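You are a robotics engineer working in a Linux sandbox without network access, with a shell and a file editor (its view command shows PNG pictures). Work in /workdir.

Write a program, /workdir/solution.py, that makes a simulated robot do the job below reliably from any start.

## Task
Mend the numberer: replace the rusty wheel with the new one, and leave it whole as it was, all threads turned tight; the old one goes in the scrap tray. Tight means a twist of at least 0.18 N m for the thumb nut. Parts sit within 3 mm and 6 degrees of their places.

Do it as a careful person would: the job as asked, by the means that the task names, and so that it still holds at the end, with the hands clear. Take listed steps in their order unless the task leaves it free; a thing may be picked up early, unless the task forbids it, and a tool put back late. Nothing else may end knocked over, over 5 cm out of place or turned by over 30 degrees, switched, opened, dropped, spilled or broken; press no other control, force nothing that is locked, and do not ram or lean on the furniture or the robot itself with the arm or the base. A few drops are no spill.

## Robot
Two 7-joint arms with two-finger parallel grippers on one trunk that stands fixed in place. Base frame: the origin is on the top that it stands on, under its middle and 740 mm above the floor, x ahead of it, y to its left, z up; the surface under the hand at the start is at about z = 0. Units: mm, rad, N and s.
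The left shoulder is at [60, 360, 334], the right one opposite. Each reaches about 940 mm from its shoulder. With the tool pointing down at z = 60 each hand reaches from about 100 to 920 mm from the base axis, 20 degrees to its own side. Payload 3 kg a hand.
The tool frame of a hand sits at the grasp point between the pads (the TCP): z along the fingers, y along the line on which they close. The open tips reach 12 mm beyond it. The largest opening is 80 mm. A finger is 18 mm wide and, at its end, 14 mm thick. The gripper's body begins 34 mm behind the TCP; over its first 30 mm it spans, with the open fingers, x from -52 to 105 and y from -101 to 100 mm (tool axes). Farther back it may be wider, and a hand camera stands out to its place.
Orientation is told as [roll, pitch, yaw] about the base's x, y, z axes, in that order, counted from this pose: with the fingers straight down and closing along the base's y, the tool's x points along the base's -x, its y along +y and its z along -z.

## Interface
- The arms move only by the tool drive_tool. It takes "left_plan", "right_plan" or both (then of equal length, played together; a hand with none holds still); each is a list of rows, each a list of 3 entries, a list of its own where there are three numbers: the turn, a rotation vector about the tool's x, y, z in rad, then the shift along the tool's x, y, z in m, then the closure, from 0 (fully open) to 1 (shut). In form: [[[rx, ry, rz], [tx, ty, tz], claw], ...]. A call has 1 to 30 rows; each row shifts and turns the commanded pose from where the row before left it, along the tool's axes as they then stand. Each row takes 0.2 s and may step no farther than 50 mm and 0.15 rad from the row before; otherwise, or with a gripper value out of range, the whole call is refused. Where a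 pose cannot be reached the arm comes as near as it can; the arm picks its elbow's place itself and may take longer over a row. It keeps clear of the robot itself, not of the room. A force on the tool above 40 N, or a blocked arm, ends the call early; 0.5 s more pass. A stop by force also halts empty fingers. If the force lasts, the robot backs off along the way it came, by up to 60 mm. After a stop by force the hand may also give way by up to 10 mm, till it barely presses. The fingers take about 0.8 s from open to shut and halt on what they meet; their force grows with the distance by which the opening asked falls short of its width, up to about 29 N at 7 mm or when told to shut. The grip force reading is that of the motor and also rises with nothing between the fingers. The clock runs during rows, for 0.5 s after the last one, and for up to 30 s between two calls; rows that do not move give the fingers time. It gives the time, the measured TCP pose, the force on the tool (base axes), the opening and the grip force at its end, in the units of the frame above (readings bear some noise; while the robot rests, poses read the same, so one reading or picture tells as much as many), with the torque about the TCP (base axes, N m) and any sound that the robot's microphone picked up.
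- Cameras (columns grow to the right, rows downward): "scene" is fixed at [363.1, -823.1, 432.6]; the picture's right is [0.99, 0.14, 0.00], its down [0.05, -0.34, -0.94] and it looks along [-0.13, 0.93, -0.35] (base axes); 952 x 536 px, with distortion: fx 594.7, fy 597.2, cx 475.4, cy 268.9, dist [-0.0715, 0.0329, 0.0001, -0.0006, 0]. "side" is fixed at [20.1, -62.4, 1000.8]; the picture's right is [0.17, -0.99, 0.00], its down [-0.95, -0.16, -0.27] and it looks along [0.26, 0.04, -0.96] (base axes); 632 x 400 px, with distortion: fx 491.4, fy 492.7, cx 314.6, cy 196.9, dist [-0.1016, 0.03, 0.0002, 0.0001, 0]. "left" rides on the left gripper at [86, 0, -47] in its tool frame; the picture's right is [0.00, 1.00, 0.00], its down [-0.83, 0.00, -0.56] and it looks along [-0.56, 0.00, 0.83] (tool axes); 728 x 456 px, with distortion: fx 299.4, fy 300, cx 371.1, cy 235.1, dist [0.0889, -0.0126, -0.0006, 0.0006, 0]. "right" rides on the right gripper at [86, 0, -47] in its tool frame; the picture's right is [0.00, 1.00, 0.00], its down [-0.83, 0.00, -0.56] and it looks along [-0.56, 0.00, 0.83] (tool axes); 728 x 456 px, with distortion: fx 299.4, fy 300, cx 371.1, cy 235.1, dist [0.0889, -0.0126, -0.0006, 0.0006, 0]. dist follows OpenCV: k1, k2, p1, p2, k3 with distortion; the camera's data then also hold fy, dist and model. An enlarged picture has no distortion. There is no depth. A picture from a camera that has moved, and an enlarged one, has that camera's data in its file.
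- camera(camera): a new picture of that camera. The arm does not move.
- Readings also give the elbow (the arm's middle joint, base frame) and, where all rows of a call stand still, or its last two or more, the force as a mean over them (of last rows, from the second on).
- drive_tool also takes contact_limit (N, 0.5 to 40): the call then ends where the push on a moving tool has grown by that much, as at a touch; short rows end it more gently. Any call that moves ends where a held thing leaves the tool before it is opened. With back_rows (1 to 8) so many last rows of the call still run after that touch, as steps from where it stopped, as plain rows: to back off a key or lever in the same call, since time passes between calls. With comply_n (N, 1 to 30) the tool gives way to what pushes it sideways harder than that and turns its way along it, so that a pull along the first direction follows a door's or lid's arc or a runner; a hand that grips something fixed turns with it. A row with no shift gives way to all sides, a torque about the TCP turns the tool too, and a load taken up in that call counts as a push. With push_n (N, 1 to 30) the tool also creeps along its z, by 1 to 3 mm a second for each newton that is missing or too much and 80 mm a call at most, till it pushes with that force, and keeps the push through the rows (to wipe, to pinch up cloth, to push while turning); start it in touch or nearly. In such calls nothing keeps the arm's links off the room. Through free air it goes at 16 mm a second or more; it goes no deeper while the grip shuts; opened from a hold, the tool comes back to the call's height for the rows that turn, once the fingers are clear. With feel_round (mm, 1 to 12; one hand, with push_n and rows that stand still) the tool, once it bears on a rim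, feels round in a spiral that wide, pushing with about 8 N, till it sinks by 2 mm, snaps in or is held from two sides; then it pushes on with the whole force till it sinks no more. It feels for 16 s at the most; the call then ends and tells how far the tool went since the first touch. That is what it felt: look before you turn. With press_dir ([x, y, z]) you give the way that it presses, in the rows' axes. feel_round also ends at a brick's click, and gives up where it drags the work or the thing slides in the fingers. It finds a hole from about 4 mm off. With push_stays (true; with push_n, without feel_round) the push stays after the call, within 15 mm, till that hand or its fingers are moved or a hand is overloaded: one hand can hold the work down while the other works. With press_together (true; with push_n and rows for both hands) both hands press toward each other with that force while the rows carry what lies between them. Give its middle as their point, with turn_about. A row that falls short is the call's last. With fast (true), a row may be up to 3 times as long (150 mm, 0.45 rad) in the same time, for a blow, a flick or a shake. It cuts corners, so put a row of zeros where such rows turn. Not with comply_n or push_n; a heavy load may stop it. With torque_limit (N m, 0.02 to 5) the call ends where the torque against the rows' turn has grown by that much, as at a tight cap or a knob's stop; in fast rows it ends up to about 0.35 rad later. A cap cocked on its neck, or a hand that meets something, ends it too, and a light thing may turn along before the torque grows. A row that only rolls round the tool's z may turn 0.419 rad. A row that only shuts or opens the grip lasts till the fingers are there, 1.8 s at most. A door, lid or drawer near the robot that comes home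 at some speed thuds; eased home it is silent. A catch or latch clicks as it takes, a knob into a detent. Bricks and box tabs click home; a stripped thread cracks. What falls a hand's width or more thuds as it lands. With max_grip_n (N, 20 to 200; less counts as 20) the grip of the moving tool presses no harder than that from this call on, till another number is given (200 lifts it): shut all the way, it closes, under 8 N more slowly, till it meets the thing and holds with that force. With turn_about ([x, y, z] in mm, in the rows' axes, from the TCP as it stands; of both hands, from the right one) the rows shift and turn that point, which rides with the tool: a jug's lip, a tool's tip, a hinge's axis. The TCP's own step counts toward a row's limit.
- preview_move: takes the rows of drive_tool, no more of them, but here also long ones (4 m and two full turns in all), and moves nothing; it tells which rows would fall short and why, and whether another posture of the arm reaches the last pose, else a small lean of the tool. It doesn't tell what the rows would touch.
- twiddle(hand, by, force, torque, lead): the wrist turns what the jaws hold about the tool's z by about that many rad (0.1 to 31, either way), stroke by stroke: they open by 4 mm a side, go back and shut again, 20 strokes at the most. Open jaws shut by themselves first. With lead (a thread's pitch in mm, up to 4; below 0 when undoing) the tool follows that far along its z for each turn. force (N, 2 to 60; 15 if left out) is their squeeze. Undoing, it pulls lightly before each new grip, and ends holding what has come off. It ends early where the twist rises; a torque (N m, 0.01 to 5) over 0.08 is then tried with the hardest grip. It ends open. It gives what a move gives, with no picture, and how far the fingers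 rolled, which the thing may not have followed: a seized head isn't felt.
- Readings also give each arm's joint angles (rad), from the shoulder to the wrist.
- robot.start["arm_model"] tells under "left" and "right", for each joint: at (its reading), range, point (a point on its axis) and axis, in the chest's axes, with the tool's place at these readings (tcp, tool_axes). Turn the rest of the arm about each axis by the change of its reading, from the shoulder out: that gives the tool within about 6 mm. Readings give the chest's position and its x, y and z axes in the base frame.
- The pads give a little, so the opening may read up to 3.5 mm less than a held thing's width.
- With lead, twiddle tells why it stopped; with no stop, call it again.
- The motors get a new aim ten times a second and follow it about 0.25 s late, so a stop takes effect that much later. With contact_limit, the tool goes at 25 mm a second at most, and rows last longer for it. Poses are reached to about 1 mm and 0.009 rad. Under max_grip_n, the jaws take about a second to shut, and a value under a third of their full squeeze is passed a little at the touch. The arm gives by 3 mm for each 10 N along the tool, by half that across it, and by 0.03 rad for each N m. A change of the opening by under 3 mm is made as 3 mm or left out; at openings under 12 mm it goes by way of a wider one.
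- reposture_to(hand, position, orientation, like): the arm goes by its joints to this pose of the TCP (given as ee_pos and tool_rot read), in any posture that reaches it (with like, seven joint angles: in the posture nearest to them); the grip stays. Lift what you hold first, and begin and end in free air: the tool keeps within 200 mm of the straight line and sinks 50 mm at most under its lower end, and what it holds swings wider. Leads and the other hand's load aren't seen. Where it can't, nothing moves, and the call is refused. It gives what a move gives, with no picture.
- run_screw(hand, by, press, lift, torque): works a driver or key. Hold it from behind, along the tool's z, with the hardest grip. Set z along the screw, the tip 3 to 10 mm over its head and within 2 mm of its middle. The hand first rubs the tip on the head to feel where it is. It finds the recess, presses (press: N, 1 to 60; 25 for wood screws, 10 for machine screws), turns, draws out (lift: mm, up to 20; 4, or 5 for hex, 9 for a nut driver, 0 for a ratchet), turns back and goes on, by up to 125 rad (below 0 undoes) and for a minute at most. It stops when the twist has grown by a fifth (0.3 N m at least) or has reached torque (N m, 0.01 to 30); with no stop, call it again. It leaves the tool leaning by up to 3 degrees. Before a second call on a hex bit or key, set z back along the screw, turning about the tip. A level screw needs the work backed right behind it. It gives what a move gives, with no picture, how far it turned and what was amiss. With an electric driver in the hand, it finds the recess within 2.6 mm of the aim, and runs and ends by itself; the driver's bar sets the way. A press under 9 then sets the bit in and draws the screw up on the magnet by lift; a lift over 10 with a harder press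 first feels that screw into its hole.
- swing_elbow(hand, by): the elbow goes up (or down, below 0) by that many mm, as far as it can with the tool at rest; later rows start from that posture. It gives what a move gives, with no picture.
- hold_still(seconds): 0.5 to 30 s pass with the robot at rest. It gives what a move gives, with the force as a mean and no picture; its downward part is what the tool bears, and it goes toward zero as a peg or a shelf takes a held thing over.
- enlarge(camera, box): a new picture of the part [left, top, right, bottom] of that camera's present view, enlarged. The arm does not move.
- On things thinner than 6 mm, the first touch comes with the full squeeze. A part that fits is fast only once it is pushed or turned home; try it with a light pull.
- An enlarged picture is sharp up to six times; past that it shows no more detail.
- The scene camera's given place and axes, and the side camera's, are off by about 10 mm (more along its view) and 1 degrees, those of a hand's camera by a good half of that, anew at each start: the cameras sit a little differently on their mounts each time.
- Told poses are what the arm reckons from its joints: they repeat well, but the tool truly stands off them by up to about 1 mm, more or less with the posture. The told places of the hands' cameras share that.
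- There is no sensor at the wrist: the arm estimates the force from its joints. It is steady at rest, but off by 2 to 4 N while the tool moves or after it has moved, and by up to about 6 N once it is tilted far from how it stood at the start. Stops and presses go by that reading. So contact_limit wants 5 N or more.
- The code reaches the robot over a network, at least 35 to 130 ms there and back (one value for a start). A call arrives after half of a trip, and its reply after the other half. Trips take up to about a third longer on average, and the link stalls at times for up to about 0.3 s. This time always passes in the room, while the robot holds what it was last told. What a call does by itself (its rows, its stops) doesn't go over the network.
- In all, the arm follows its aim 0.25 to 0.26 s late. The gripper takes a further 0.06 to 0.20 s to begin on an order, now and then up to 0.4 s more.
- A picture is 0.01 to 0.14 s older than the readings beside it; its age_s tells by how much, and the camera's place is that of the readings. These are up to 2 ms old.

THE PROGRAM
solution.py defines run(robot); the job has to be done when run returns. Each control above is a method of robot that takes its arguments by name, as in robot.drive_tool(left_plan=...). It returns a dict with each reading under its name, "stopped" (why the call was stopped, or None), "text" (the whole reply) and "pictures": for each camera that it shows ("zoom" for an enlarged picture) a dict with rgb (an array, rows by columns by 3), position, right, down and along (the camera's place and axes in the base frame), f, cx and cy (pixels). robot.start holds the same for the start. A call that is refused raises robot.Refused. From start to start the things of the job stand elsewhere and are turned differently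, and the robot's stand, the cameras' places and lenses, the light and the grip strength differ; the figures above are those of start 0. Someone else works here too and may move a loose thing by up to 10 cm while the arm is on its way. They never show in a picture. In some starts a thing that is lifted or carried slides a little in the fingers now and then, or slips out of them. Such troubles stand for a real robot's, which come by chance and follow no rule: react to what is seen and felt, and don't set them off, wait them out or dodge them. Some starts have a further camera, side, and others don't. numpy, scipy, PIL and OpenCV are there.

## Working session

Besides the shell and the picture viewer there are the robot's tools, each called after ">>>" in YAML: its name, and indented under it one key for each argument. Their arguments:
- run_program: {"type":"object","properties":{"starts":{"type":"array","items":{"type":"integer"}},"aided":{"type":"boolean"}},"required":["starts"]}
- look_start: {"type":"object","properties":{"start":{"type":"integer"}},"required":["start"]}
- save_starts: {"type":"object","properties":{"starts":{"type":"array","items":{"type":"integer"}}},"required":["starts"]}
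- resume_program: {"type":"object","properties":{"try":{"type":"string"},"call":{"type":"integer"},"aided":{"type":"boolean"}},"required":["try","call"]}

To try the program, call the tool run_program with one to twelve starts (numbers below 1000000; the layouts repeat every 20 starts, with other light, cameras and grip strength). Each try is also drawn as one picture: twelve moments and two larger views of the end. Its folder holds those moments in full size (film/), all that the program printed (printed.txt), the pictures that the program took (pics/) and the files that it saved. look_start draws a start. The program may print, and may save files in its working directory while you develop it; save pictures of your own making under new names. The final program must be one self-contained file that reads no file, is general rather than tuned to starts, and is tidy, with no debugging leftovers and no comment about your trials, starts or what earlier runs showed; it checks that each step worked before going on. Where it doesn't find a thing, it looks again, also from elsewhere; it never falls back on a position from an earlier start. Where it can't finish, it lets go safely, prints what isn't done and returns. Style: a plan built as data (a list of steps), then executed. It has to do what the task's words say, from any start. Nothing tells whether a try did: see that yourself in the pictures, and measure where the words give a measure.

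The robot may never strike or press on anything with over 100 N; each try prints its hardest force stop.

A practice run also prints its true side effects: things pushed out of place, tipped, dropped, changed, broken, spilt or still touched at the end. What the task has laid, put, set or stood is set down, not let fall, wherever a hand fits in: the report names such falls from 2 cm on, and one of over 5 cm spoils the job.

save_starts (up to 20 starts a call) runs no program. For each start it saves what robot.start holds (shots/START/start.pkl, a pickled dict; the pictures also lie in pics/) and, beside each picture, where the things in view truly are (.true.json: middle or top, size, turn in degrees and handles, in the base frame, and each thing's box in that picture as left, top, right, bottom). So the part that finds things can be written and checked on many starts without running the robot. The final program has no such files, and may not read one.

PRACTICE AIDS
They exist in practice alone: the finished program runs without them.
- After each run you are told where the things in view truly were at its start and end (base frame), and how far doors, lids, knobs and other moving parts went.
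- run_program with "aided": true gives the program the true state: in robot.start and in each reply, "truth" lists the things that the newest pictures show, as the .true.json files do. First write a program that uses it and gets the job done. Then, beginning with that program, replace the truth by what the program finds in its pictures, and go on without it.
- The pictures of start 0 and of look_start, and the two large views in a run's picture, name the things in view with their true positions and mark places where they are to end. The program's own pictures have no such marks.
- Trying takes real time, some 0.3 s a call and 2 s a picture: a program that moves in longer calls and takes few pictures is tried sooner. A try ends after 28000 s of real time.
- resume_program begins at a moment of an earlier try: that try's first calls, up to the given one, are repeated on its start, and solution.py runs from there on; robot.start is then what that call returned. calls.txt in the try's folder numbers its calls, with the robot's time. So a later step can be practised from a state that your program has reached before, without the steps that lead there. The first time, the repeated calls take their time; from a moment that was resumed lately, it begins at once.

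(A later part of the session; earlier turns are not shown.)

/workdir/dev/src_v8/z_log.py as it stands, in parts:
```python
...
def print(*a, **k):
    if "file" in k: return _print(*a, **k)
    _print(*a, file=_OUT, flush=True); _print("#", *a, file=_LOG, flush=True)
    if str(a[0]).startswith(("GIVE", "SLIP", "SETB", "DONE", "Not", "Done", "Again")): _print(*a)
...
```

>>> run_program:
  starts: [100,101,102,103,104,105,106,107,108,109]

```text
start 100: the program ran to its end; ended at 943 s after 433 calls; force stops 0; side effects: none; picture: runs/043_start100/film.png
truly, at the start (base frame, mm): wheel middle [285.0, -75.0, 36.0], turned -90.0 degrees; wheel middle [285.0, -75.0, 48.0], turned -90.0 degrees; wheel middle [285.0, 45.0, 6.0], turned 158.0 degrees; wheel middle [285.0, -75.0, 72.0], turned -90.0 degrees; wheel middle [285.0, -75.0, 84.0], turned -90.0 degrees; brass bridge middle [306.0, -75.0, 96.0], turned -90.0 degrees; thumb nut middle [285.0, -75.0, 108.0], turned -90.0 degrees; rusty wheel middle [285.0, -75.0, 60.0], turned -90.0 degrees; scrap tray top [368.0, 188.0, 4.0], turned -61.0 degrees; numberer leaflet middle [553.0, -175.0, 133.0], turned -91.0 degrees; scrap tray middle [368.0, 188.0, 16.0], turned -61.0 degrees
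truly, at the end (base frame, mm): wheel middle [285.0, -75.0, 36.0], turned -90.0 degrees; wheel middle [285.0, -75.0, 48.0], turned -90.0 degrees; wheel middle [285.0, -75.0, 60.0], turned -90.0 degrees; wheel middle [285.0, -76.0, 72.0], turned -90.0 degrees; wheel middle [285.0, -75.0, 84.0], turned -90.0 degrees; brass bridge middle [306.0, -75.0, 96.0], turned -90.0 degrees; thumb nut middle [285.0, -75.0, 108.0], turned -24.0 degrees; rusty wheel middle [369.0, 189.0, 10.0], turned -93.0 degrees; scrap tray top [368.0, 188.0, 4.0], turned -61.0 degrees; numberer leaflet middle [553.0, -175.0, 133.0], turned -91.0 degrees; scrap tray middle [368.0, 188.0, 16.0], turned -61.0 degrees
Again, as the new wheel has left the fingers.
Done: the numberer is mended and the rusty wheel lies in the scrap tray.

start 101: the program ran to its end; ended at 851 s after 357 calls; force stops 0; side effects: none; picture: runs/043_start101/film.png
truly, at the start (base frame, mm): wheel middle [335.0, -75.0, 36.0], turned -90.0 degrees; wheel middle [335.0, -75.0, 48.0], turned -90.0 degrees; wheel middle [179.0, -102.0, 6.0], turned -23.0 degrees; wheel middle [335.0, -75.0, 72.0], turned -90.0 degrees; wheel middle [335.0, -75.0, 84.0], turned -90.0 degrees; brass bridge middle [356.0, -75.0, 96.0], turned -90.0 degrees; thumb nut middle [335.0, -75.0, 108.0], turned -90.0 degrees; rusty wheel middle [335.0, -75.0, 60.0], turned -90.0 degrees; scrap tray top [398.0, 217.0, 4.0], turned -128.0 degrees; numberer leaflet middle [615.0, 9.0, 133.0], turned -91.0 degrees; scrap tray middle [398.0, 217.0, 16.0], turned -128.0 degrees
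truly, at the end (base frame, mm): wheel middle [335.0, -75.0, 36.0], turned -90.0 degrees; wheel middle [335.0, -75.0, 48.0], turned -90.0 degrees; wheel middle [335.0, -75.0, 60.0], turned -90.0 degrees; wheel middle [335.0, -75.0, 72.0], turned -91.0 degrees; wheel middle [335.0, -75.0, 84.0], turned -90.0 degrees; brass bridge middle [356.0, -75.0, 96.0], turned -90.0 degrees; thumb nut middle [335.0, -75.0, 108.0], turned 157.0 degrees; rusty wheel middle [396.0, 219.0, 10.0], turned -36.0 degrees; scrap tray top [398.0, 217.0, 4.0], turned -128.0 degrees; numberer leaflet middle [615.0, 9.0, 133.0], turned -91.0 degrees; scrap tray middle [398.0, 217.0, 16.0], turned -128.0 degrees
Done: the numberer is mended and the rusty wheel lies in the scrap tray.

start 102: the program ran to its end; ended at 834 s after 350 calls; force stops 0; side effects: none; picture: runs/043_start102/film.png
truly, at the start (base frame, mm): wheel middle [335.0, -75.0, 36.0], turned -90.0 degrees; wheel middle [335.0, -75.0, 48.0], turned -90.0 degrees; wheel middle [289.0, -205.0, 6.0], turned -162.0 degrees; wheel middle [335.0, -75.0, 72.0], turned -90.0 degrees; wheel middle [335.0, -75.0, 84.0], turned -90.0 degrees; brass bridge middle [356.0, -75.0, 96.0], turned -90.0 degrees; thumb nut middle [335.0, -75.0, 108.0], turned -90.0 degrees; rusty wheel middle [335.0, -75.0, 60.0], turned -90.0 degrees; scrap tray top [234.0, 200.0, 4.0], turned -118.0 degrees; numberer leaflet middle [577.0, 29.0, 133.0], turned -80.0 degrees
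truly, at the end (base frame, mm): wheel middle [335.0, -75.0, 36.0], turned -90.0 degrees; wheel middle [335.0, -75.0, 48.0], turned -90.0 degrees; wheel middle [335.0, -75.0, 60.0], turned -90.0 degrees; wheel middle [335.0, -75.0, 72.0], turned -90.0 degrees; wheel middle [335.0, -75.0, 84.0], turned -90.0 degrees; brass bridge middle [356.0, -75.0, 96.0], turned -90.0 degrees; thumb nut middle [335.0, -75.0, 108.0], turned 58.0 degrees; rusty wheel middle [235.0, 200.0, 10.0], turned -7.0 degrees; scrap tray top [234.0, 200.0, 4.0], turned -118.0 degrees; numberer leaflet middle [577.0, 29.0, 133.0], turned -80.0 degrees; scrap tray middle [234.0, 200.0, 16.0], turned -118.0 degrees
Done: the numberer is mended and the rusty wheel lies in the scrap tray.

start 103: the program ran to its end; ended at 836 s after 345 calls; force stops 0; side effects: none; picture: runs/043_start103/film.png
truly, at the start (base frame, mm): wheel middle [385.0, -75.0, 36.0], turned -90.0 degrees; wheel middle [385.0, -75.0, 48.0], turned -90.0 degrees; wheel middle [500.0, -72.0, 6.0], turned 62.0 degrees; wheel middle [385.0, -75.0, 72.0], turned -90.0 degrees; wheel middle [385.0, -75.0, 84.0], turned -90.0 degrees; brass bridge middle [406.0, -75.0, 96.0], turned -90.0 degrees; thumb nut middle [385.0, -75.0, 108.0], turned -90.0 degrees; rusty wheel middle [385.0, -75.0, 60.0], turned -90.0 degrees; scrap tray top [469.0, 200.0, 4.0], turned -92.0 degrees; numberer leaflet middle [659.0, -55.0, 133.0], turned -94.0 degrees; scrap tray middle [469.0, 200.0, 16.0], turned -92.0 degrees
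truly, at the end (base frame, mm): wheel middle [385.0, -75.0, 36.0], turned -90.0 degrees; wheel middle [385.0, -75.0, 48.0], turned -90.0 degrees; wheel middle [385.0, -75.0, 60.0], turned -90.0 degrees; wheel middle [385.0, -76.0, 72.0], turned -90.0 degrees; wheel middle [385.0, -75.0, 84.0], turned -90.0 degrees; brass bridge middle [407.0, -75.0, 96.0], turned -90.0 degrees; thumb nut middle [385.0, -75.0, 108.0], turned -98.0 degrees; rusty wheel middle [465.0, 202.0, 10.0], turned 7.0 degrees; scrap tray top [469.0, 200.0, 4.0], turned -92.0 degrees; numberer leaflet middle [659.0, -55.0, 133.0], turned -94.0 degrees; scrap tray middle [469.0, 200.0, 16.0], turned -92.0 degrees
Done: the numberer is mended and the rusty wheel lies in the scrap tray.

start 104: the program ran to its end; ended at 904 s after 432 calls; force stops 0; side effects: none; picture: runs/043_start104/film.png
truly, at the start (base frame, mm): wheel middle [335.0, -75.0, 36.0], turned -90.0 degrees; wheel middle [335.0, -75.0, 48.0], turned -90.0 degrees; wheel middle [159.0, -87.0, 6.0], turned -33.0 degrees; wheel middle [335.0, -75.0, 72.0], turned -90.0 degrees; wheel middle [335.0, -75.0, 84.0], turned -90.0 degrees; brass bridge middle [356.0, -75.0, 96.0], turned -90.0 degrees; thumb nut middle [335.0, -75.0, 108.0], turned -90.0 degrees; rusty wheel middle [335.0, -75.0, 60.0], turned -90.0 degrees; scrap tray top [253.0, 229.0, 4.0], turned -118.0 degrees; numberer leaflet middle [585.0, -65.0, 133.0], turned -81.0 degrees
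truly, at the end (base frame, mm): wheel middle [335.0, -75.0, 36.0], turned -90.0 degrees; wheel middle [335.0, -75.0, 48.0], turned -90.0 degrees; wheel middle [335.0, -75.0, 60.0], turned -90.0 degrees; wheel middle [335.0, -75.0, 72.0], turned -90.0 degrees; wheel middle [335.0, -75.0, 84.0], turned -90.0 degrees; brass bridge middle [356.0, -75.0, 96.0], turned -90.0 degrees; thumb nut middle [335.0, -75.0, 108.0], turned -25.0 degrees; rusty wheel middle [261.0, 226.0, 10.0], turned -7.0 degrees; scrap tray top [253.0, 229.0, 4.0], turned -118.0 degrees; numberer leaflet middle [585.0, -65.0, 133.0], turned -81.0 degrees; scrap tray middle [253.0, 229.0, 16.0], turned -118.0 degrees
Again, as the bridge has left the fingers.
Again, as the fingers met something above the bridge.
Done: the numberer is mended and the rusty wheel lies in the scrap tray.

start 105: the program ran to its end; ended at 824 s after 345 calls; force stops 0; side effects: none; picture: runs/043_start105/film.png
truly, at the start (base frame, mm): wheel middle [385.0, -75.0, 36.0], turned -90.0 degrees; wheel middle [385.0, -75.0, 48.0], turned -90.0 degrees; wheel middle [229.0, -129.0, 6.0], turned 16.0 degrees; wheel middle [385.0, -75.0, 72.0], turned -90.0 degrees; wheel middle [385.0, -75.0, 84.0], turned -90.0 degrees; brass bridge middle [406.0, -75.0, 96.0], turned -90.0 degrees; thumb nut middle [385.0, -75.0, 108.0], turned -90.0 degrees; rusty wheel middle [385.0, -75.0, 60.0], turned -90.0 degrees; scrap tray top [486.0, 193.0, 4.0], turned -53.0 degrees; numberer leaflet middle [660.0, -145.0, 133.0], turned -93.0 degrees; scrap tray middle [486.0, 193.0, 16.0], turned -53.0 degrees
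truly, at the end (base frame, mm): wheel middle [385.0, -75.0, 36.0], turned -90.0 degrees; wheel middle [385.0, -75.0, 48.0], turned -90.0 degrees; wheel middle [385.0, -75.0, 60.0], turned -90.0 degrees; wheel middle [385.0, -75.0, 72.0], turned -90.0 degrees; wheel middle [385.0, -75.0, 84.0], turned -90.0 degrees; brass bridge middle [406.0, -75.0, 96.0], turned -90.0 degrees; thumb nut middle [385.0, -75.0, 108.0], turned 157.0 degrees; rusty wheel middle [486.0, 193.0, 10.0], turned -79.0 degrees; scrap tray top [486.0, 193.0, 4.0], turned -53.0 degrees; scrap tray middle [486.0, 193.0, 16.0], turned -53.0 degrees; numberer leaflet middle [660.0, -145.0, 133.0], turned -93.0 degrees
Done: the numberer is mended and the rusty wheel lies in the scrap tray.

start 106: the program ran to its end; ended at 866 s after 400 calls; force stops 0; side effects: none; picture: runs/043_start106/film.png
truly, at the start (base frame, mm): wheel middle [335.0, -75.0, 36.0], turned -90.0 degrees; wheel middle [335.0, -75.0, 48.0], turned -90.0 degrees; wheel middle [256.0, -203.0, 6.0], turned 120.0 degrees; wheel middle [335.0, -75.0, 72.0], turned -90.0 degrees; wheel middle [335.0, -75.0, 84.0], turned -90.0 degrees; brass bridge middle [356.0, -75.0, 96.0], turned -90.0 degrees; thumb nut middle [335.0, -75.0, 108.0], turned -90.0 degrees; rusty wheel middle [335.0, -75.0, 60.0], turned -90.0 degrees; scrap tray top [266.0, 165.0, 4.0], turned -107.0 degrees; numberer leaflet middle [576.0, -57.0, 133.0], turned -79.0 degrees
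truly, at the end (base frame, mm): wheel middle [335.0, -75.0, 36.0], turned -90.0 degrees; wheel middle [335.0, -75.0, 48.0], turned -90.0 degrees; wheel middle [335.0, -75.0, 60.0], turned -89.0 degrees; wheel middle [335.0, -75.0, 72.0], turned -90.0 degrees; wheel middle [335.0, -75.0, 84.0], turned -90.0 degrees; brass bridge middle [356.0, -75.0, 96.0], turned -90.0 degrees; thumb nut middle [335.0, -75.0, 108.0], turned -111.0 degrees; rusty wheel middle [265.0, 167.0, 10.0], turned -7.0 degrees; scrap tray top [266.0, 165.0, 4.0], turned -107.0 degrees; numberer leaflet middle [576.0, -57.0, 133.0], turned -79.0 degrees; scrap tray middle [266.0, 165.0, 16.0], turned -107.0 degrees
Again, as the wheel 5 has left the fingers.
Done: the numberer is mended and the rusty wheel lies in the scrap tray.

start 107: the program ran to its end; ended at 805 s after 349 calls; force stops 0; side effects: none; picture: runs/043_start107/film.png
truly, at the start (base frame, mm): wheel middle [335.0, -75.0, 36.0], turned -90.0 degrees; wheel middle [335.0, -75.0, 48.0], turned -90.0 degrees; wheel middle [270.0, -228.0, 6.0], turned 45.0 degrees; wheel middle [335.0, -75.0, 72.0], turned -90.0 degrees; wheel middle [335.0, -75.0, 84.0], turned -90.0 degrees; brass bridge middle [356.0, -75.0, 96.0], turned -90.0 degrees; thumb nut middle [335.0, -75.0, 108.0], turned -90.0 degrees; rusty wheel middle [335.0, -75.0, 60.0], turned -90.0 degrees; scrap tray top [218.0, 212.0, 4.0], turned -87.0 degrees; numberer leaflet middle [571.0, -116.0, 133.0], turned -95.0 degrees
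truly, at the end (base frame, mm): wheel middle [335.0, -75.0, 36.0], turned -90.0 degrees; wheel middle [335.0, -75.0, 48.0], turned -90.0 degrees; wheel middle [335.0, -75.0, 60.0], turned -90.0 degrees; wheel middle [335.0, -76.0, 72.0], turned -90.0 degrees; wheel middle [335.0, -76.0, 84.0], turned -90.0 degrees; brass bridge middle [356.0, -75.0, 96.0], turned -90.0 degrees; thumb nut middle [335.0, -75.0, 108.0], turned -113.0 degrees; rusty wheel middle [228.0, 213.0, 10.0], turned 22.0 degrees; scrap tray top [218.0, 212.0, 4.0], turned -87.0 degrees; numberer leaflet middle [571.0, -116.0, 133.0], turned -95.0 degrees; scrap tray middle [218.0, 212.0, 16.0], turned -87.0 degrees
Done: the numberer is mended and the rusty wheel lies in the scrap tray.

start 108: the program ran to its end; ended at 850 s after 362 calls; force stops 0; side effects: none; picture: runs/043_start108/film.png
truly, at the start (base frame, mm): wheel middle [285.0, -75.0, 36.0], turned -90.0 degrees; wheel middle [285.0, -75.0, 48.0], turned -90.0 degrees; wheel middle [298.0, -181.0, 6.0], turned 133.0 degrees; wheel middle [285.0, -75.0, 72.0], turned -90.0 degrees; wheel middle [285.0, -75.0, 84.0], turned -90.0 degrees; brass bridge middle [306.0, -75.0, 96.0], turned -90.0 degrees; thumb nut middle [285.0, -75.0, 108.0], turned -90.0 degrees; rusty wheel middle [285.0, -75.0, 60.0], turned -90.0 degrees; scrap tray top [247.0, 258.0, 4.0], turned -93.0 degrees; numberer leaflet middle [569.0, -19.0, 133.0], turned -88.0 degrees
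truly, at the end (base frame, mm): wheel middle [285.0, -75.0, 36.0], turned -90.0 degrees; wheel middle [285.0, -75.0, 48.0], turned -90.0 degrees; wheel middle [285.0, -75.0, 60.0], turned -90.0 degrees; wheel middle [285.0, -75.0, 72.0], turned -90.0 degrees; wheel middle [285.0, -75.0, 84.0], turned -90.0 degrees; brass bridge middle [306.0, -75.0, 96.0], turned -90.0 degrees; thumb nut middle [285.0, -75.0, 108.0], turned -2.0 degrees; scrap tray top [247.0, 258.0, 4.0], turned -93.0 degrees; numberer leaflet middle [569.0, -19.0, 133.0], turned -88.0 degrees; scrap tray middle [247.0, 258.0, 16.0], turned -93.0 degrees
Done: the numberer is mended and the rusty wheel lies in the scrap tray.

start 109: the program ran to its end; ended at 843 s after 379 calls; force stops 0; side effects: none; picture: runs/043_start109/film.png
truly, at the start (base frame, mm): wheel middle [385.0, -75.0, 36.0], turned -90.0 degrees; wheel middle [385.0, -75.0, 48.0], turned -90.0 degrees; wheel middle [420.0, -253.0, 6.0], turned 101.0 degrees; wheel middle [385.0, -75.0, 72.0], turned -90.0 degrees; wheel middle [385.0, -75.0, 84.0], turned -90.0 degrees; brass bridge middle [406.0, -75.0, 96.0], turned -90.0 degrees; thumb nut middle [385.0, -75.0, 108.0], turned -90.0 degrees; rusty wheel middle [385.0, -75.0, 60.0], turned -90.0 degrees; scrap tray top [307.0, 196.0, 4.0], turned -72.0 degrees; numberer leaflet middle [635.0, -61.0, 133.0], turned -83.0 degrees
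truly, at the end (base frame, mm): wheel middle [385.0, -75.0, 36.0], turned -90.0 degrees; wheel middle [385.0, -75.0, 48.0], turned -90.0 degrees; wheel middle [385.0, -75.0, 60.0], turned -90.0 degrees; wheel middle [385.0, -75.0, 72.0], turned -90.0 degrees; wheel middle [385.0, -75.0, 84.0], turned -90.0 degrees; brass bridge middle [406.0, -75.0, 96.0], turned -90.0 degrees; thumb nut middle [385.0, -75.0, 108.0], turned -87.0 degrees; rusty wheel middle [307.0, 198.0, 10.0], turned -93.0 degrees; scrap tray top [307.0, 196.0, 4.0], turned -72.0 degrees; numberer leaflet middle [635.0, -61.0, 133.0], turned -83.0 degrees; scrap tray middle [307.0, 196.0, 16.0], turned -72.0 degrees
Again, as the new wheel is not where it was.
Done: the numberer is mended and the rusty wheel lies in the scrap tray.
```

```bash
cd /workdir/runs/043_start108; md5sum /workdir/solution.py; ls pics | wc -l; ls pics | tail -28 | tr '\n' ' '; ls film; python - <<'EOF'
import glob,cv2,numpy as np
F=sorted(glob.glob('pics/*.png')); R=[]
for f in F:
    im=cv2.imread(f).astype(int); red=(im[...,2]>1.7*im[...,1]+8).mean()
    if red>.01: R.append(f)
print(R[-4:])
ims=[cv2.resize(cv2.imread(f),(520,326)) for f in R[-2:]+F[-1:]]
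cv2.imwrite('/workdir/dev/m108.png',np.hstack(ims))
EOF
```

```text
3b35a6abb1d114e9f9180653de4b53f4  /workdir/solution.py
94
262_zoom.json 262_zoom.png 270_zoom.json 270_zoom.png 277_zoom.json 277_zoom.png 287_zoom.json 287_zoom.png 295_zoom.json 295_zoom.png 301_zoom.json 301_zoom.png 311_zoom.json 311_zoom.png 319_zoom.json 319_zoom.png 328_zoom.json 328_zoom.png 337_zoom.json 337_zoom.png 346_zoom.json 346_zoom.png 355_zoom.json 355_zoom.png 369_zoom.json 369_zoom.png 382_zoom.json 382_zoom.png 00_0s.png
01_17s.png
02_38s.png
03_55s.png
04_72s.png
05_263s.png
06_309s.png
07_382s.png
08_449s.png
09_525s.png
10_692s.png
11_850s.png
['pics/194_zoom.png', 'pics/195_zoom.png', 'pics/205_zoom.png', 'pics/211_zoom.png']
```

View /workdir/dev/m108.png

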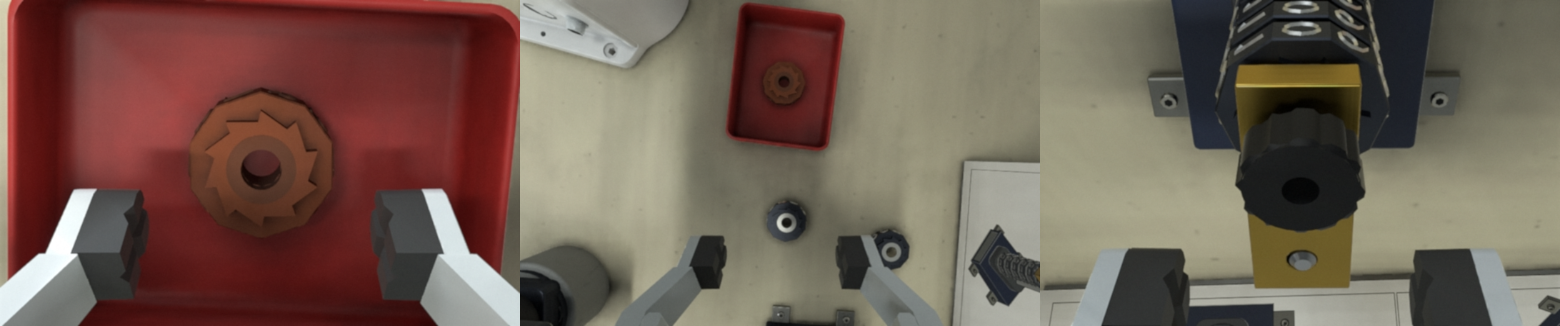

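>>> run_program:
  starts: [110,111,112,113,114,115,116,117,118,119]

```text
start 110: the program ran to its end; ended at 879 s after 419 calls; force stops 0; side effects: none; picture: runs/044_start110/film.png
truly, at the start (base frame, mm): wheel middle [335.0, -75.0, 36.0], turned -90.0 degrees; wheel middle [335.0, -75.0, 48.0], turned -90.0 degrees; wheel middle [199.0, -150.0, 6.0], turned 82.0 degrees; wheel middle [335.0, -75.0, 72.0], turned -90.0 degrees; wheel middle [335.0, -75.0, 84.0], turned -90.0 degrees; brass bridge middle [356.0, -75.0, 96.0], turned -90.0 degrees; thumb nut middle [335.0, -75.0, 108.0], turned -90.0 degrees; rusty wheel middle [335.0, -75.0, 60.0], turned -90.0 degrees; scrap tray top [336.0, 218.0, 4.0], turned -122.0 degrees; numberer leaflet middle [589.0, -114.0, 133.0], turned -101.0 degrees; scrap tray middle [336.0, 218.0, 16.0], turned -122.0 degrees
truly, at the end (base frame, mm): wheel middle [335.0, -75.0, 36.0], turned -90.0 degrees; wheel middle [335.0, -75.0, 48.0], turned -90.0 degrees; wheel middle [335.0, -76.0, 60.0], turned -90.0 degrees; wheel middle [335.0, -75.0, 72.0], turned -90.0 degrees; wheel middle [335.0, -75.0, 84.0], turned -90.0 degrees; brass bridge middle [356.0, -75.0, 96.0], turned -90.0 degrees; thumb nut middle [335.0, -75.0, 108.0], turned -21.0 degrees; rusty wheel middle [336.0, 221.0, 10.0], turned -22.0 degrees; scrap tray top [336.0, 218.0, 4.0], turned -122.0 degrees; numberer leaflet middle [589.0, -114.0, 133.0], turned -101.0 degrees; scrap tray middle [336.0, 218.0, 16.0], turned -122.0 degrees
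Again, as the scrap tray is not in sight.
Again, as the scrap tray is not in sight.
Again, as the bridge has left the fingers.
Done: the numberer is mended and the rusty wheel lies in the scrap tray.

start 111: the program ran to its end; ended at 796 s after 349 calls; force stops 0; side effects: none; picture: runs/044_start111/film.png
truly, at the start (base frame, mm): wheel middle [385.0, -25.0, 36.0], turned -90.0 degrees; wheel middle [385.0, -25.0, 48.0], turned -90.0 degrees; wheel middle [274.0, -277.0, 6.0], turned 91.0 degrees; wheel middle [385.0, -25.0, 72.0], turned -90.0 degrees; wheel middle [385.0, -25.0, 84.0], turned -90.0 degrees; brass bridge middle [406.0, -25.0, 96.0], turned -90.0 degrees; thumb nut middle [385.0, -25.0, 108.0], turned -90.0 degrees; rusty wheel middle [385.0, -25.0, 60.0], turned -90.0 degrees; scrap tray top [351.0, 306.0, 4.0], turned -90.0 degrees; numberer leaflet middle [582.0, 97.0, 133.0], turned -93.0 degrees; scrap tray middle [351.0, 306.0, 16.0], turned -90.0 degrees
truly, at the end (base frame, mm): wheel middle [385.0, -25.0, 36.0], turned -90.0 degrees; wheel middle [385.0, -25.0, 48.0], turned -90.0 degrees; wheel middle [385.0, -25.0, 60.0], turned -89.0 degrees; wheel middle [385.0, -25.0, 72.0], turned -90.0 degrees; wheel middle [385.0, -25.0, 84.0], turned -90.0 degrees; brass bridge middle [407.0, -25.0, 96.0], turned -90.0 degrees; thumb nut middle [385.0, -25.0, 108.0], turned -110.0 degrees; rusty wheel middle [347.0, 309.0, 10.0], turned 7.0 degrees; scrap tray top [351.0, 306.0, 4.0], turned -90.0 degrees; numberer leaflet middle [582.0, 97.0, 133.0], turned -93.0 degrees; scrap tray middle [351.0, 306.0, 16.0], turned -90.0 degrees
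Done: the numberer is mended and the rusty wheel lies in the scrap tray.

start 112: the program ran to its end; ended at 2644 s after 1028 calls; force stops 0; side effects: none; picture: runs/044_start112/film.png
truly, at the start (base frame, mm): wheel middle [285.0, -25.0, 36.0], turned -90.0 degrees; wheel middle [285.0, -25.0, 48.0], turned -90.0 degrees; wheel middle [150.0, -210.0, 6.0], turned 15.0 degrees; wheel middle [285.0, -25.0, 72.0], turned -90.0 degrees; wheel middle [285.0, -25.0, 84.0], turned -90.0 degrees; brass bridge middle [306.0, -25.0, 96.0], turned -90.0 degrees; thumb nut middle [285.0, -25.0, 108.0], turned -90.0 degrees; rusty wheel middle [285.0, -25.0, 60.0], turned -90.0 degrees; scrap tray top [413.0, 299.0, 4.0], turned -102.0 degrees; numberer leaflet middle [511.0, -110.0, 133.0], turned -77.0 degrees; scrap tray middle [413.0, 299.0, 16.0], turned -102.0 degrees
truly, at the end (base frame, mm): wheel middle [285.0, -25.0, 36.0], turned -90.0 degrees; wheel middle [285.0, -25.0, 48.0], turned -90.0 degrees; wheel middle [64.0, -187.0, 6.0], turned 25.0 degrees; wheel middle [285.0, -25.0, 60.0], turned -90.0 degrees; wheel middle [260.0, 150.0, 6.0], turned -90.0 degrees; brass bridge middle [360.0, -275.0, 5.0], turned -90.0 degrees; thumb nut middle [335.0, -175.0, 9.0], turned -94.0 degrees; rusty wheel middle [414.0, 300.0, 10.0], turned -7.0 degrees; scrap tray top [413.0, 299.0, 4.0], turned -102.0 degrees; numberer leaflet middle [511.0, -110.0, 133.0], turned -77.0 degrees
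Again, as the new wheel is not where it was.
Again, as there is no room to take the new wheel.
Again, as there is no room to take the new wheel.
Again, as there is no room to take the new wheel.
Again, as there is no room to take the new wheel.
Again, as there is no room to take the new wheel.
Again, as the wheel 4 is not where it was.
Again, as there is no room to take the wheel 4.
Again, as there is no room to take the wheel 4.
Again, as there is no room to take the wheel 4.
Again, as there is no room to take the wheel 4.
Again, as there is no room to take the wheel 4.
Again, as there is no room to take the wheel 4.
Again, as there is no room to take the wheel 4.
Again, as there is no room to take the wheel 4.
Again, as there is no room to take the wheel 4.
Again, as there is no room to take the wheel 4.
Again, as there is no room to take the wheel 4.
Not done, as there is no room to take the wheel 4: put on the wheel 4; put on the wheel 5; put on the bridge; put on the thumb nut; tighten the thumb nut

start 113: the program ran to its end; ended at 779 s after 344 calls; force stops 0; side effects: none; picture: runs/044_start113/film.png
truly, at the start (base frame, mm): wheel middle [385.0, -75.0, 36.0], turned -90.0 degrees; wheel middle [385.0, -75.0, 48.0], turned -90.0 degrees; wheel middle [438.0, -213.0, 6.0], turned -62.0 degrees; wheel middle [385.0, -75.0, 72.0], turned -90.0 degrees; wheel middle [385.0, -75.0, 84.0], turned -90.0 degrees; brass bridge middle [406.0, -75.0, 96.0], turned -90.0 degrees; thumb nut middle [385.0, -75.0, 108.0], turned -90.0 degrees; rusty wheel middle [385.0, -75.0, 60.0], turned -90.0 degrees; scrap tray top [369.0, 265.0, 4.0], turned -69.0 degrees; numberer leaflet middle [608.0, -125.0, 133.0], turned -88.0 degrees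; scrap tray middle [369.0, 265.0, 16.0], turned -69.0 degrees
truly, at the end (base frame, mm): wheel middle [385.0, -75.0, 36.0], turned -90.0 degrees; wheel middle [385.0, -75.0, 48.0], turned -90.0 degrees; wheel middle [385.0, -75.0, 60.0], turned -90.0 degrees; wheel middle [385.0, -75.0, 72.0], turned -90.0 degrees; wheel middle [385.0, -75.0, 84.0], turned -90.0 degrees; brass bridge middle [407.0, -75.0, 96.0], turned -90.0 degrees; thumb nut middle [385.0, -75.0, 108.0], turned -86.0 degrees; rusty wheel middle [371.0, 269.0, 10.0], turned -93.0 degrees; scrap tray top [369.0, 265.0, 4.0], turned -69.0 degrees; numberer leaflet middle [608.0, -125.0, 133.0], turned -88.0 degrees; scrap tray middle [369.0, 265.0, 16.0], turned -69.0 degrees
Done: the numberer is mended and the rusty wheel lies in the scrap tray.

start 114: the program ran to its end; ended at 803 s after 341 calls; force stops 0; side effects: none; picture: runs/044_start114/film.png
truly, at the start (base frame, mm): wheel middle [385.0, -25.0, 36.0], turned -90.0 degrees; wheel middle [385.0, -25.0, 48.0], turned -90.0 degrees; wheel middle [271.0, -181.0, 6.0], turned 59.0 degrees; wheel middle [385.0, -25.0, 72.0], turned -90.0 degrees; wheel middle [385.0, -25.0, 84.0], turned -90.0 degrees; brass bridge middle [406.0, -25.0, 96.0], turned -90.0 degrees; thumb nut middle [385.0, -25.0, 108.0], turned -90.0 degrees; rusty wheel middle [385.0, -25.0, 60.0], turned -90.0 degrees; scrap tray top [330.0, 210.0, 4.0], turned -85.0 degrees; numberer leaflet middle [638.0, -17.0, 133.0], turned -100.0 degrees; scrap tray middle [330.0, 210.0, 16.0], turned -85.0 degrees
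truly, at the end (base frame, mm): wheel middle [385.0, -25.0, 36.0], turned -90.0 degrees; wheel middle [385.0, -25.0, 48.0], turned -90.0 degrees; wheel middle [385.0, -25.0, 60.0], turned -89.0 degrees; wheel middle [385.0, -25.0, 72.0], turned -90.0 degrees; wheel middle [385.0, -25.0, 84.0], turned -90.0 degrees; brass bridge middle [407.0, -25.0, 96.0], turned -90.0 degrees; thumb nut middle [385.0, -25.0, 108.0], turned -117.0 degrees; rusty wheel middle [327.0, 212.0, 10.0], turned 7.0 degrees; scrap tray top [330.0, 210.0, 4.0], turned -85.0 degrees; numberer leaflet middle [638.0, -17.0, 133.0], turned -100.0 degrees; scrap tray middle [330.0, 210.0, 16.0], turned -85.0 degrees
Done: the numberer is mended and the rusty wheel lies in the scrap tray.

start 115: the program ran to its end; ended at 789 s after 336 calls; force stops 0; side effects: none; picture: runs/044_start115/film.png
truly, at the start (base frame, mm): wheel middle [385.0, -25.0, 36.0], turned -90.0 degrees; wheel middle [385.0, -25.0, 48.0], turned -90.0 degrees; wheel middle [288.0, -171.0, 6.0], turned -156.0 degrees; wheel middle [385.0, -25.0, 72.0], turned -90.0 degrees; wheel middle [385.0, -25.0, 84.0], turned -90.0 degrees; brass bridge middle [406.0, -25.0, 96.0], turned -90.0 degrees; thumb nut middle [385.0, -25.0, 108.0], turned -90.0 degrees; rusty wheel middle [385.0, -25.0, 60.0], turned -90.0 degrees; scrap tray top [323.0, 166.0, 4.0], turned -105.0 degrees; numberer leaflet middle [658.0, -46.0, 133.0], turned -96.0 degrees; scrap tray middle [323.0, 166.0, 16.0], turned -105.0 degrees
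truly, at the end (base frame, mm): wheel middle [385.0, -25.0, 36.0], turned -90.0 degrees; wheel middle [385.0, -25.0, 48.0], turned -90.0 degrees; wheel middle [385.0, -25.0, 60.0], turned -90.0 degrees; wheel middle [385.0, -25.0, 72.0], turned -90.0 degrees; wheel middle [385.0, -25.0, 84.0], turned -90.0 degrees; brass bridge middle [407.0, -25.0, 96.0], turned -90.0 degrees; thumb nut middle [385.0, -25.0, 108.0], turned -115.0 degrees; rusty wheel middle [323.0, 167.0, 10.0], turned -7.0 degrees; scrap tray top [323.0, 166.0, 4.0], turned -105.0 degrees; scrap tray middle [323.0, 166.0, 16.0], turned -105.0 degrees; numberer leaflet middle [658.0, -46.0, 133.0], turned -96.0 degrees
Done: the numberer is mended and the rusty wheel lies in the scrap tray.

start 116: the program ran to its end; ended at 792 s after 331 calls; force stops 0; side effects: none; picture: runs/044_start116/film.png
truly, at the start (base frame, mm): wheel middle [385.0, -25.0, 36.0], turned -90.0 degrees; wheel middle [385.0, -25.0, 48.0], turned -90.0 degrees; wheel middle [367.0, -228.0, 6.0], turned -72.0 degrees; wheel middle [385.0, -25.0, 72.0], turned -90.0 degrees; wheel middle [385.0, -25.0, 84.0], turned -90.0 degrees; brass bridge middle [406.0, -25.0, 96.0], turned -90.0 degrees; thumb nut middle [385.0, -25.0, 108.0], turned -90.0 degrees; rusty wheel middle [385.0, -25.0, 60.0], turned -90.0 degrees; scrap tray top [373.0, 234.0, 4.0], turned -108.0 degrees; numberer leaflet middle [653.0, 42.0, 133.0], turned -90.0 degrees; scrap tray middle [373.0, 234.0, 16.0], turned -108.0 degrees
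truly, at the end (base frame, mm): wheel middle [385.0, -25.0, 36.0], turned -90.0 degrees; wheel middle [385.0, -25.0, 48.0], turned -90.0 degrees; wheel middle [385.0, -26.0, 60.0], turned -90.0 degrees; wheel middle [385.0, -25.0, 72.0], turned -90.0 degrees; wheel middle [385.0, -25.0, 84.0], turned -90.0 degrees; brass bridge middle [406.0, -26.0, 96.0], turned -90.0 degrees; thumb nut middle [385.0, -25.0, 108.0], turned -116.0 degrees; rusty wheel middle [372.0, 234.0, 10.0], turned -7.0 degrees; scrap tray top [373.0, 234.0, 4.0], turned -108.0 degrees; numberer leaflet middle [653.0, 42.0, 133.0], turned -90.0 degrees; scrap tray middle [373.0, 234.0, 16.0], turned -108.0 degrees
Done: the numberer is mended and the rusty wheel lies in the scrap tray.

start 117: the program ran to its end; ended at 813 s after 378 calls; force stops 0; side effects: none; picture: runs/044_start117/film.png
truly, at the start (base frame, mm): wheel middle [385.0, -25.0, 36.0], turned -90.0 degrees; wheel middle [385.0, -25.0, 48.0], turned -90.0 degrees; wheel middle [258.0, -230.0, 6.0], turned 126.0 degrees; wheel middle [385.0, -25.0, 72.0], turned -90.0 degrees; wheel middle [385.0, -25.0, 84.0], turned -90.0 degrees; brass bridge middle [406.0, -25.0, 96.0], turned -90.0 degrees; thumb nut middle [385.0, -25.0, 108.0], turned -90.0 degrees; rusty wheel middle [385.0, -25.0, 60.0], turned -90.0 degrees; scrap tray top [308.0, 239.0, 4.0], turned -121.0 degrees; numberer leaflet middle [638.0, -46.0, 133.0], turned -98.0 degrees
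truly, at the end (base frame, mm): wheel middle [385.0, -25.0, 36.0], turned -90.0 degrees; wheel middle [385.0, -25.0, 48.0], turned -90.0 degrees; wheel middle [385.0, -25.0, 60.0], turned -90.0 degrees; wheel middle [385.0, -25.0, 72.0], turned -90.0 degrees; wheel middle [385.0, -25.0, 84.0], turned -90.0 degrees; brass bridge middle [406.0, -25.0, 96.0], turned -90.0 degrees; thumb nut middle [385.0, -25.0, 108.0], turned -113.0 degrees; rusty wheel middle [309.0, 239.0, 10.0], turned -21.0 degrees; scrap tray top [308.0, 239.0, 4.0], turned -121.0 degrees; numberer leaflet middle [638.0, -46.0, 133.0], turned -98.0 degrees; scrap tray middle [308.0, 239.0, 16.0], turned -121.0 degrees
Again, as the new wheel has left the fingers.
Done: the numberer is mended and the rusty wheel lies in the scrap tray.

start 118: the program ran to its end; ended at 901 s after 425 calls; force stops 0; side effects: none; picture: runs/044_start118/film.png
truly, at the start (base frame, mm): wheel middle [385.0, -75.0, 36.0], turned -90.0 degrees; wheel middle [385.0, -75.0, 48.0], turned -90.0 degrees; wheel middle [392.0, -203.0, 6.0], turned -26.0 degrees; wheel middle [385.0, -75.0, 72.0], turned -90.0 degrees; wheel middle [385.0, -75.0, 84.0], turned -90.0 degrees; brass bridge middle [406.0, -75.0, 96.0], turned -90.0 degrees; thumb nut middle [385.0, -75.0, 108.0], turned -90.0 degrees; rusty wheel middle [385.0, -75.0, 60.0], turned -90.0 degrees; scrap tray top [281.0, 212.0, 4.0], turned -64.0 degrees; numberer leaflet middle [654.0, -184.0, 133.0], turned -97.0 degrees
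truly, at the end (base frame, mm): wheel middle [385.0, -75.0, 36.0], turned -90.0 degrees; wheel middle [385.0, -75.0, 48.0], turned -90.0 degrees; wheel middle [385.0, -75.0, 60.0], turned -90.0 degrees; wheel middle [385.0, -75.0, 72.0], turned -90.0 degrees; wheel middle [385.0, -75.0, 84.0], turned -90.0 degrees; brass bridge middle [407.0, -75.0, 96.0], turned -90.0 degrees; thumb nut middle [385.0, -75.0, 108.0], turned -110.0 degrees; rusty wheel middle [277.0, 213.0, 10.0], turned 35.0 degrees; scrap tray top [281.0, 212.0, 4.0], turned -64.0 degrees; scrap tray middle [281.0, 212.0, 16.0], turned -64.0 degrees; numberer leaflet middle [654.0, -184.0, 133.0], turned -97.0 degrees
Again, as the new wheel has left the fingers.
Again, as the wheel 5 has left the fingers.
Done: the numberer is mended and the rusty wheel lies in the scrap tray.

start 119: the program ran to its end; ended at 796 s after 360 calls; force stops 0; side effects: none; picture: runs/044_start119/film.png
truly, at the start (base frame, mm): wheel middle [235.0, 25.0, 36.0], turned -90.0 degrees; wheel middle [235.0, 25.0, 48.0], turned -90.0 degrees; wheel middle [214.0, -82.0, 6.0], turned -38.0 degrees; wheel middle [235.0, 25.0, 72.0], turned -90.0 degrees; wheel middle [235.0, 25.0, 84.0], turned -90.0 degrees; brass bridge middle [256.0, 25.0, 96.0], turned -90.0 degrees; thumb nut middle [235.0, 25.0, 108.0], turned -90.0 degrees; rusty wheel middle [235.0, 25.0, 60.0], turned -90.0 degrees; scrap tray top [295.0, 358.0, 4.0], turned -56.0 degrees; numberer leaflet middle [462.0, -71.0, 133.0], turned -97.0 degrees; scrap tray middle [295.0, 358.0, 16.0], turned -56.0 degrees
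truly, at the end (base frame, mm): wheel middle [235.0, 25.0, 36.0], turned -90.0 degrees; wheel middle [235.0, 25.0, 48.0], turned -90.0 degrees; wheel middle [235.0, 25.0, 60.0], turned -90.0 degrees; wheel middle [235.0, 25.0, 72.0], turned -90.0 degrees; wheel middle [235.0, 25.0, 84.0], turned -90.0 degrees; brass bridge middle [256.0, 25.0, 96.0], turned -90.0 degrees; thumb nut middle [235.0, 25.0, 108.0], turned -98.0 degrees; rusty wheel middle [305.0, 365.0, 10.0], turned 50.0 degrees; scrap tray top [295.0, 358.0, 4.0], turned -56.0 degrees; numberer leaflet middle [462.0, -71.0, 133.0], turned -97.0 degrees
Done: the numberer is mended and the rusty wheel lies in the scrap tray.
```

```bash
cd /workdir; md5sum solution.py dev/final_v1.py; ls dev dev/src; wc -l dev/src/*; ls runs | tail -30
```

```text
3b35a6abb1d114e9f9180653de4b53f4  solution.py
3b35a6abb1d114e9f9180653de4b53f4  dev/final_v1.py
dev:
a.txt
b.txt
ba.py
ba1.py
ba2.py
build.sh
d0.png
d1.png
d10.png
d11.png
d2.png
d3.png
d4.png
d5.png
d6.png
d7.png
d8.png
d9.png
ds.py
e0.png
e1.png
e1.py
e2.png
e3.png
e4.png
e5.png
e6.png
el.py
final_v1.py
kin.py
lay.pkl
lib0.py
lib1.py
m.png
m0.txt
m1.txt
m108.png
m2.png
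m_scene.png
m_side.png
mock.py
mont.py
mount0.npy
mounts.pkl
mounts2.pkl
mounts3.pkl
mv.py
nuts.pkl
o1.txt
o2.txt
prof
rows.npy
seats.pkl
src
src_v1
src_v2
src_v3
src_v4
src_v5
src_v6
src_v7
src_v8
sub.py
t1.py
t10.py
t11.py
t12.py
t13.py
t14.py
t15.py
t16.py
t17.py
t18.py
t19.py
t2.py
t20.py
t21.py
t22.py
t23.py
t24.py
t25.py
t26.py
t27.py
t28.py
t29.py
t3.py
t30.py
t31.py
t32.py
t33.py
t34.py
t35.py
t36.py
t4.py
t40.py
t41.py
t42.py
t43.py
t44.py
t45.py
t46.py
t47.py
t48.py
t49.py
t5.py
t50.py
t51.py
t52.py
t53.py
t54.py
t55.py
t56.py
t57.py
t58.py
t59.py
t6.py
t60.py
t60a.txt
t60b.txt
t61.py
t62.py
t63.py
t64.py
t65.py
t66.py
t67.py
t68.py
t7.py
t8.py
t9.py
tight.py
truth.py
vlib.py

dev/src:
a_core.py
b_hand.py
c_room.py
d_eyes.py
d_true_eyes.py
d_vision.py
e_job.py
e_job0.py
x_elbow.py
x_glyph.py
x_probe.py
x_survey.py
y_drop.py
y_flip.py
y_tip.py
z_log.py
   105 dev/src/a_core.py
   173 dev/src/b_hand.py
   255 dev/src/c_room.py
   322 dev/src/d_eyes.py
    41 dev/src/d_true_eyes.py
   187 dev/src/d_vision.py
   606 dev/src/e_job.py
   180 dev/src/e_job0.py
     4 dev/src/x_elbow.py
     9 dev/src/x_glyph.py
    19 dev/src/x_probe.py
     7 dev/src/x_survey.py
     9 dev/src/y_drop.py
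    10 dev/src/y_flip.py
    23 dev/src/y_tip.py
    63 dev/src/z_log.py
  2013 total
042_start83
042_start84
042_start85
042_start86
042_start87
042_start88
042_start89
042_start90
042_start91
042_start93
043_start100
043_start101
043_start102
043_start103
043_start104
043_start105
043_start106
043_start107
043_start108
043_start109
044_start110
044_start111
044_start112
044_start113
044_start114
044_start115
044_start116
044_start117
044_start118
044_start119
```

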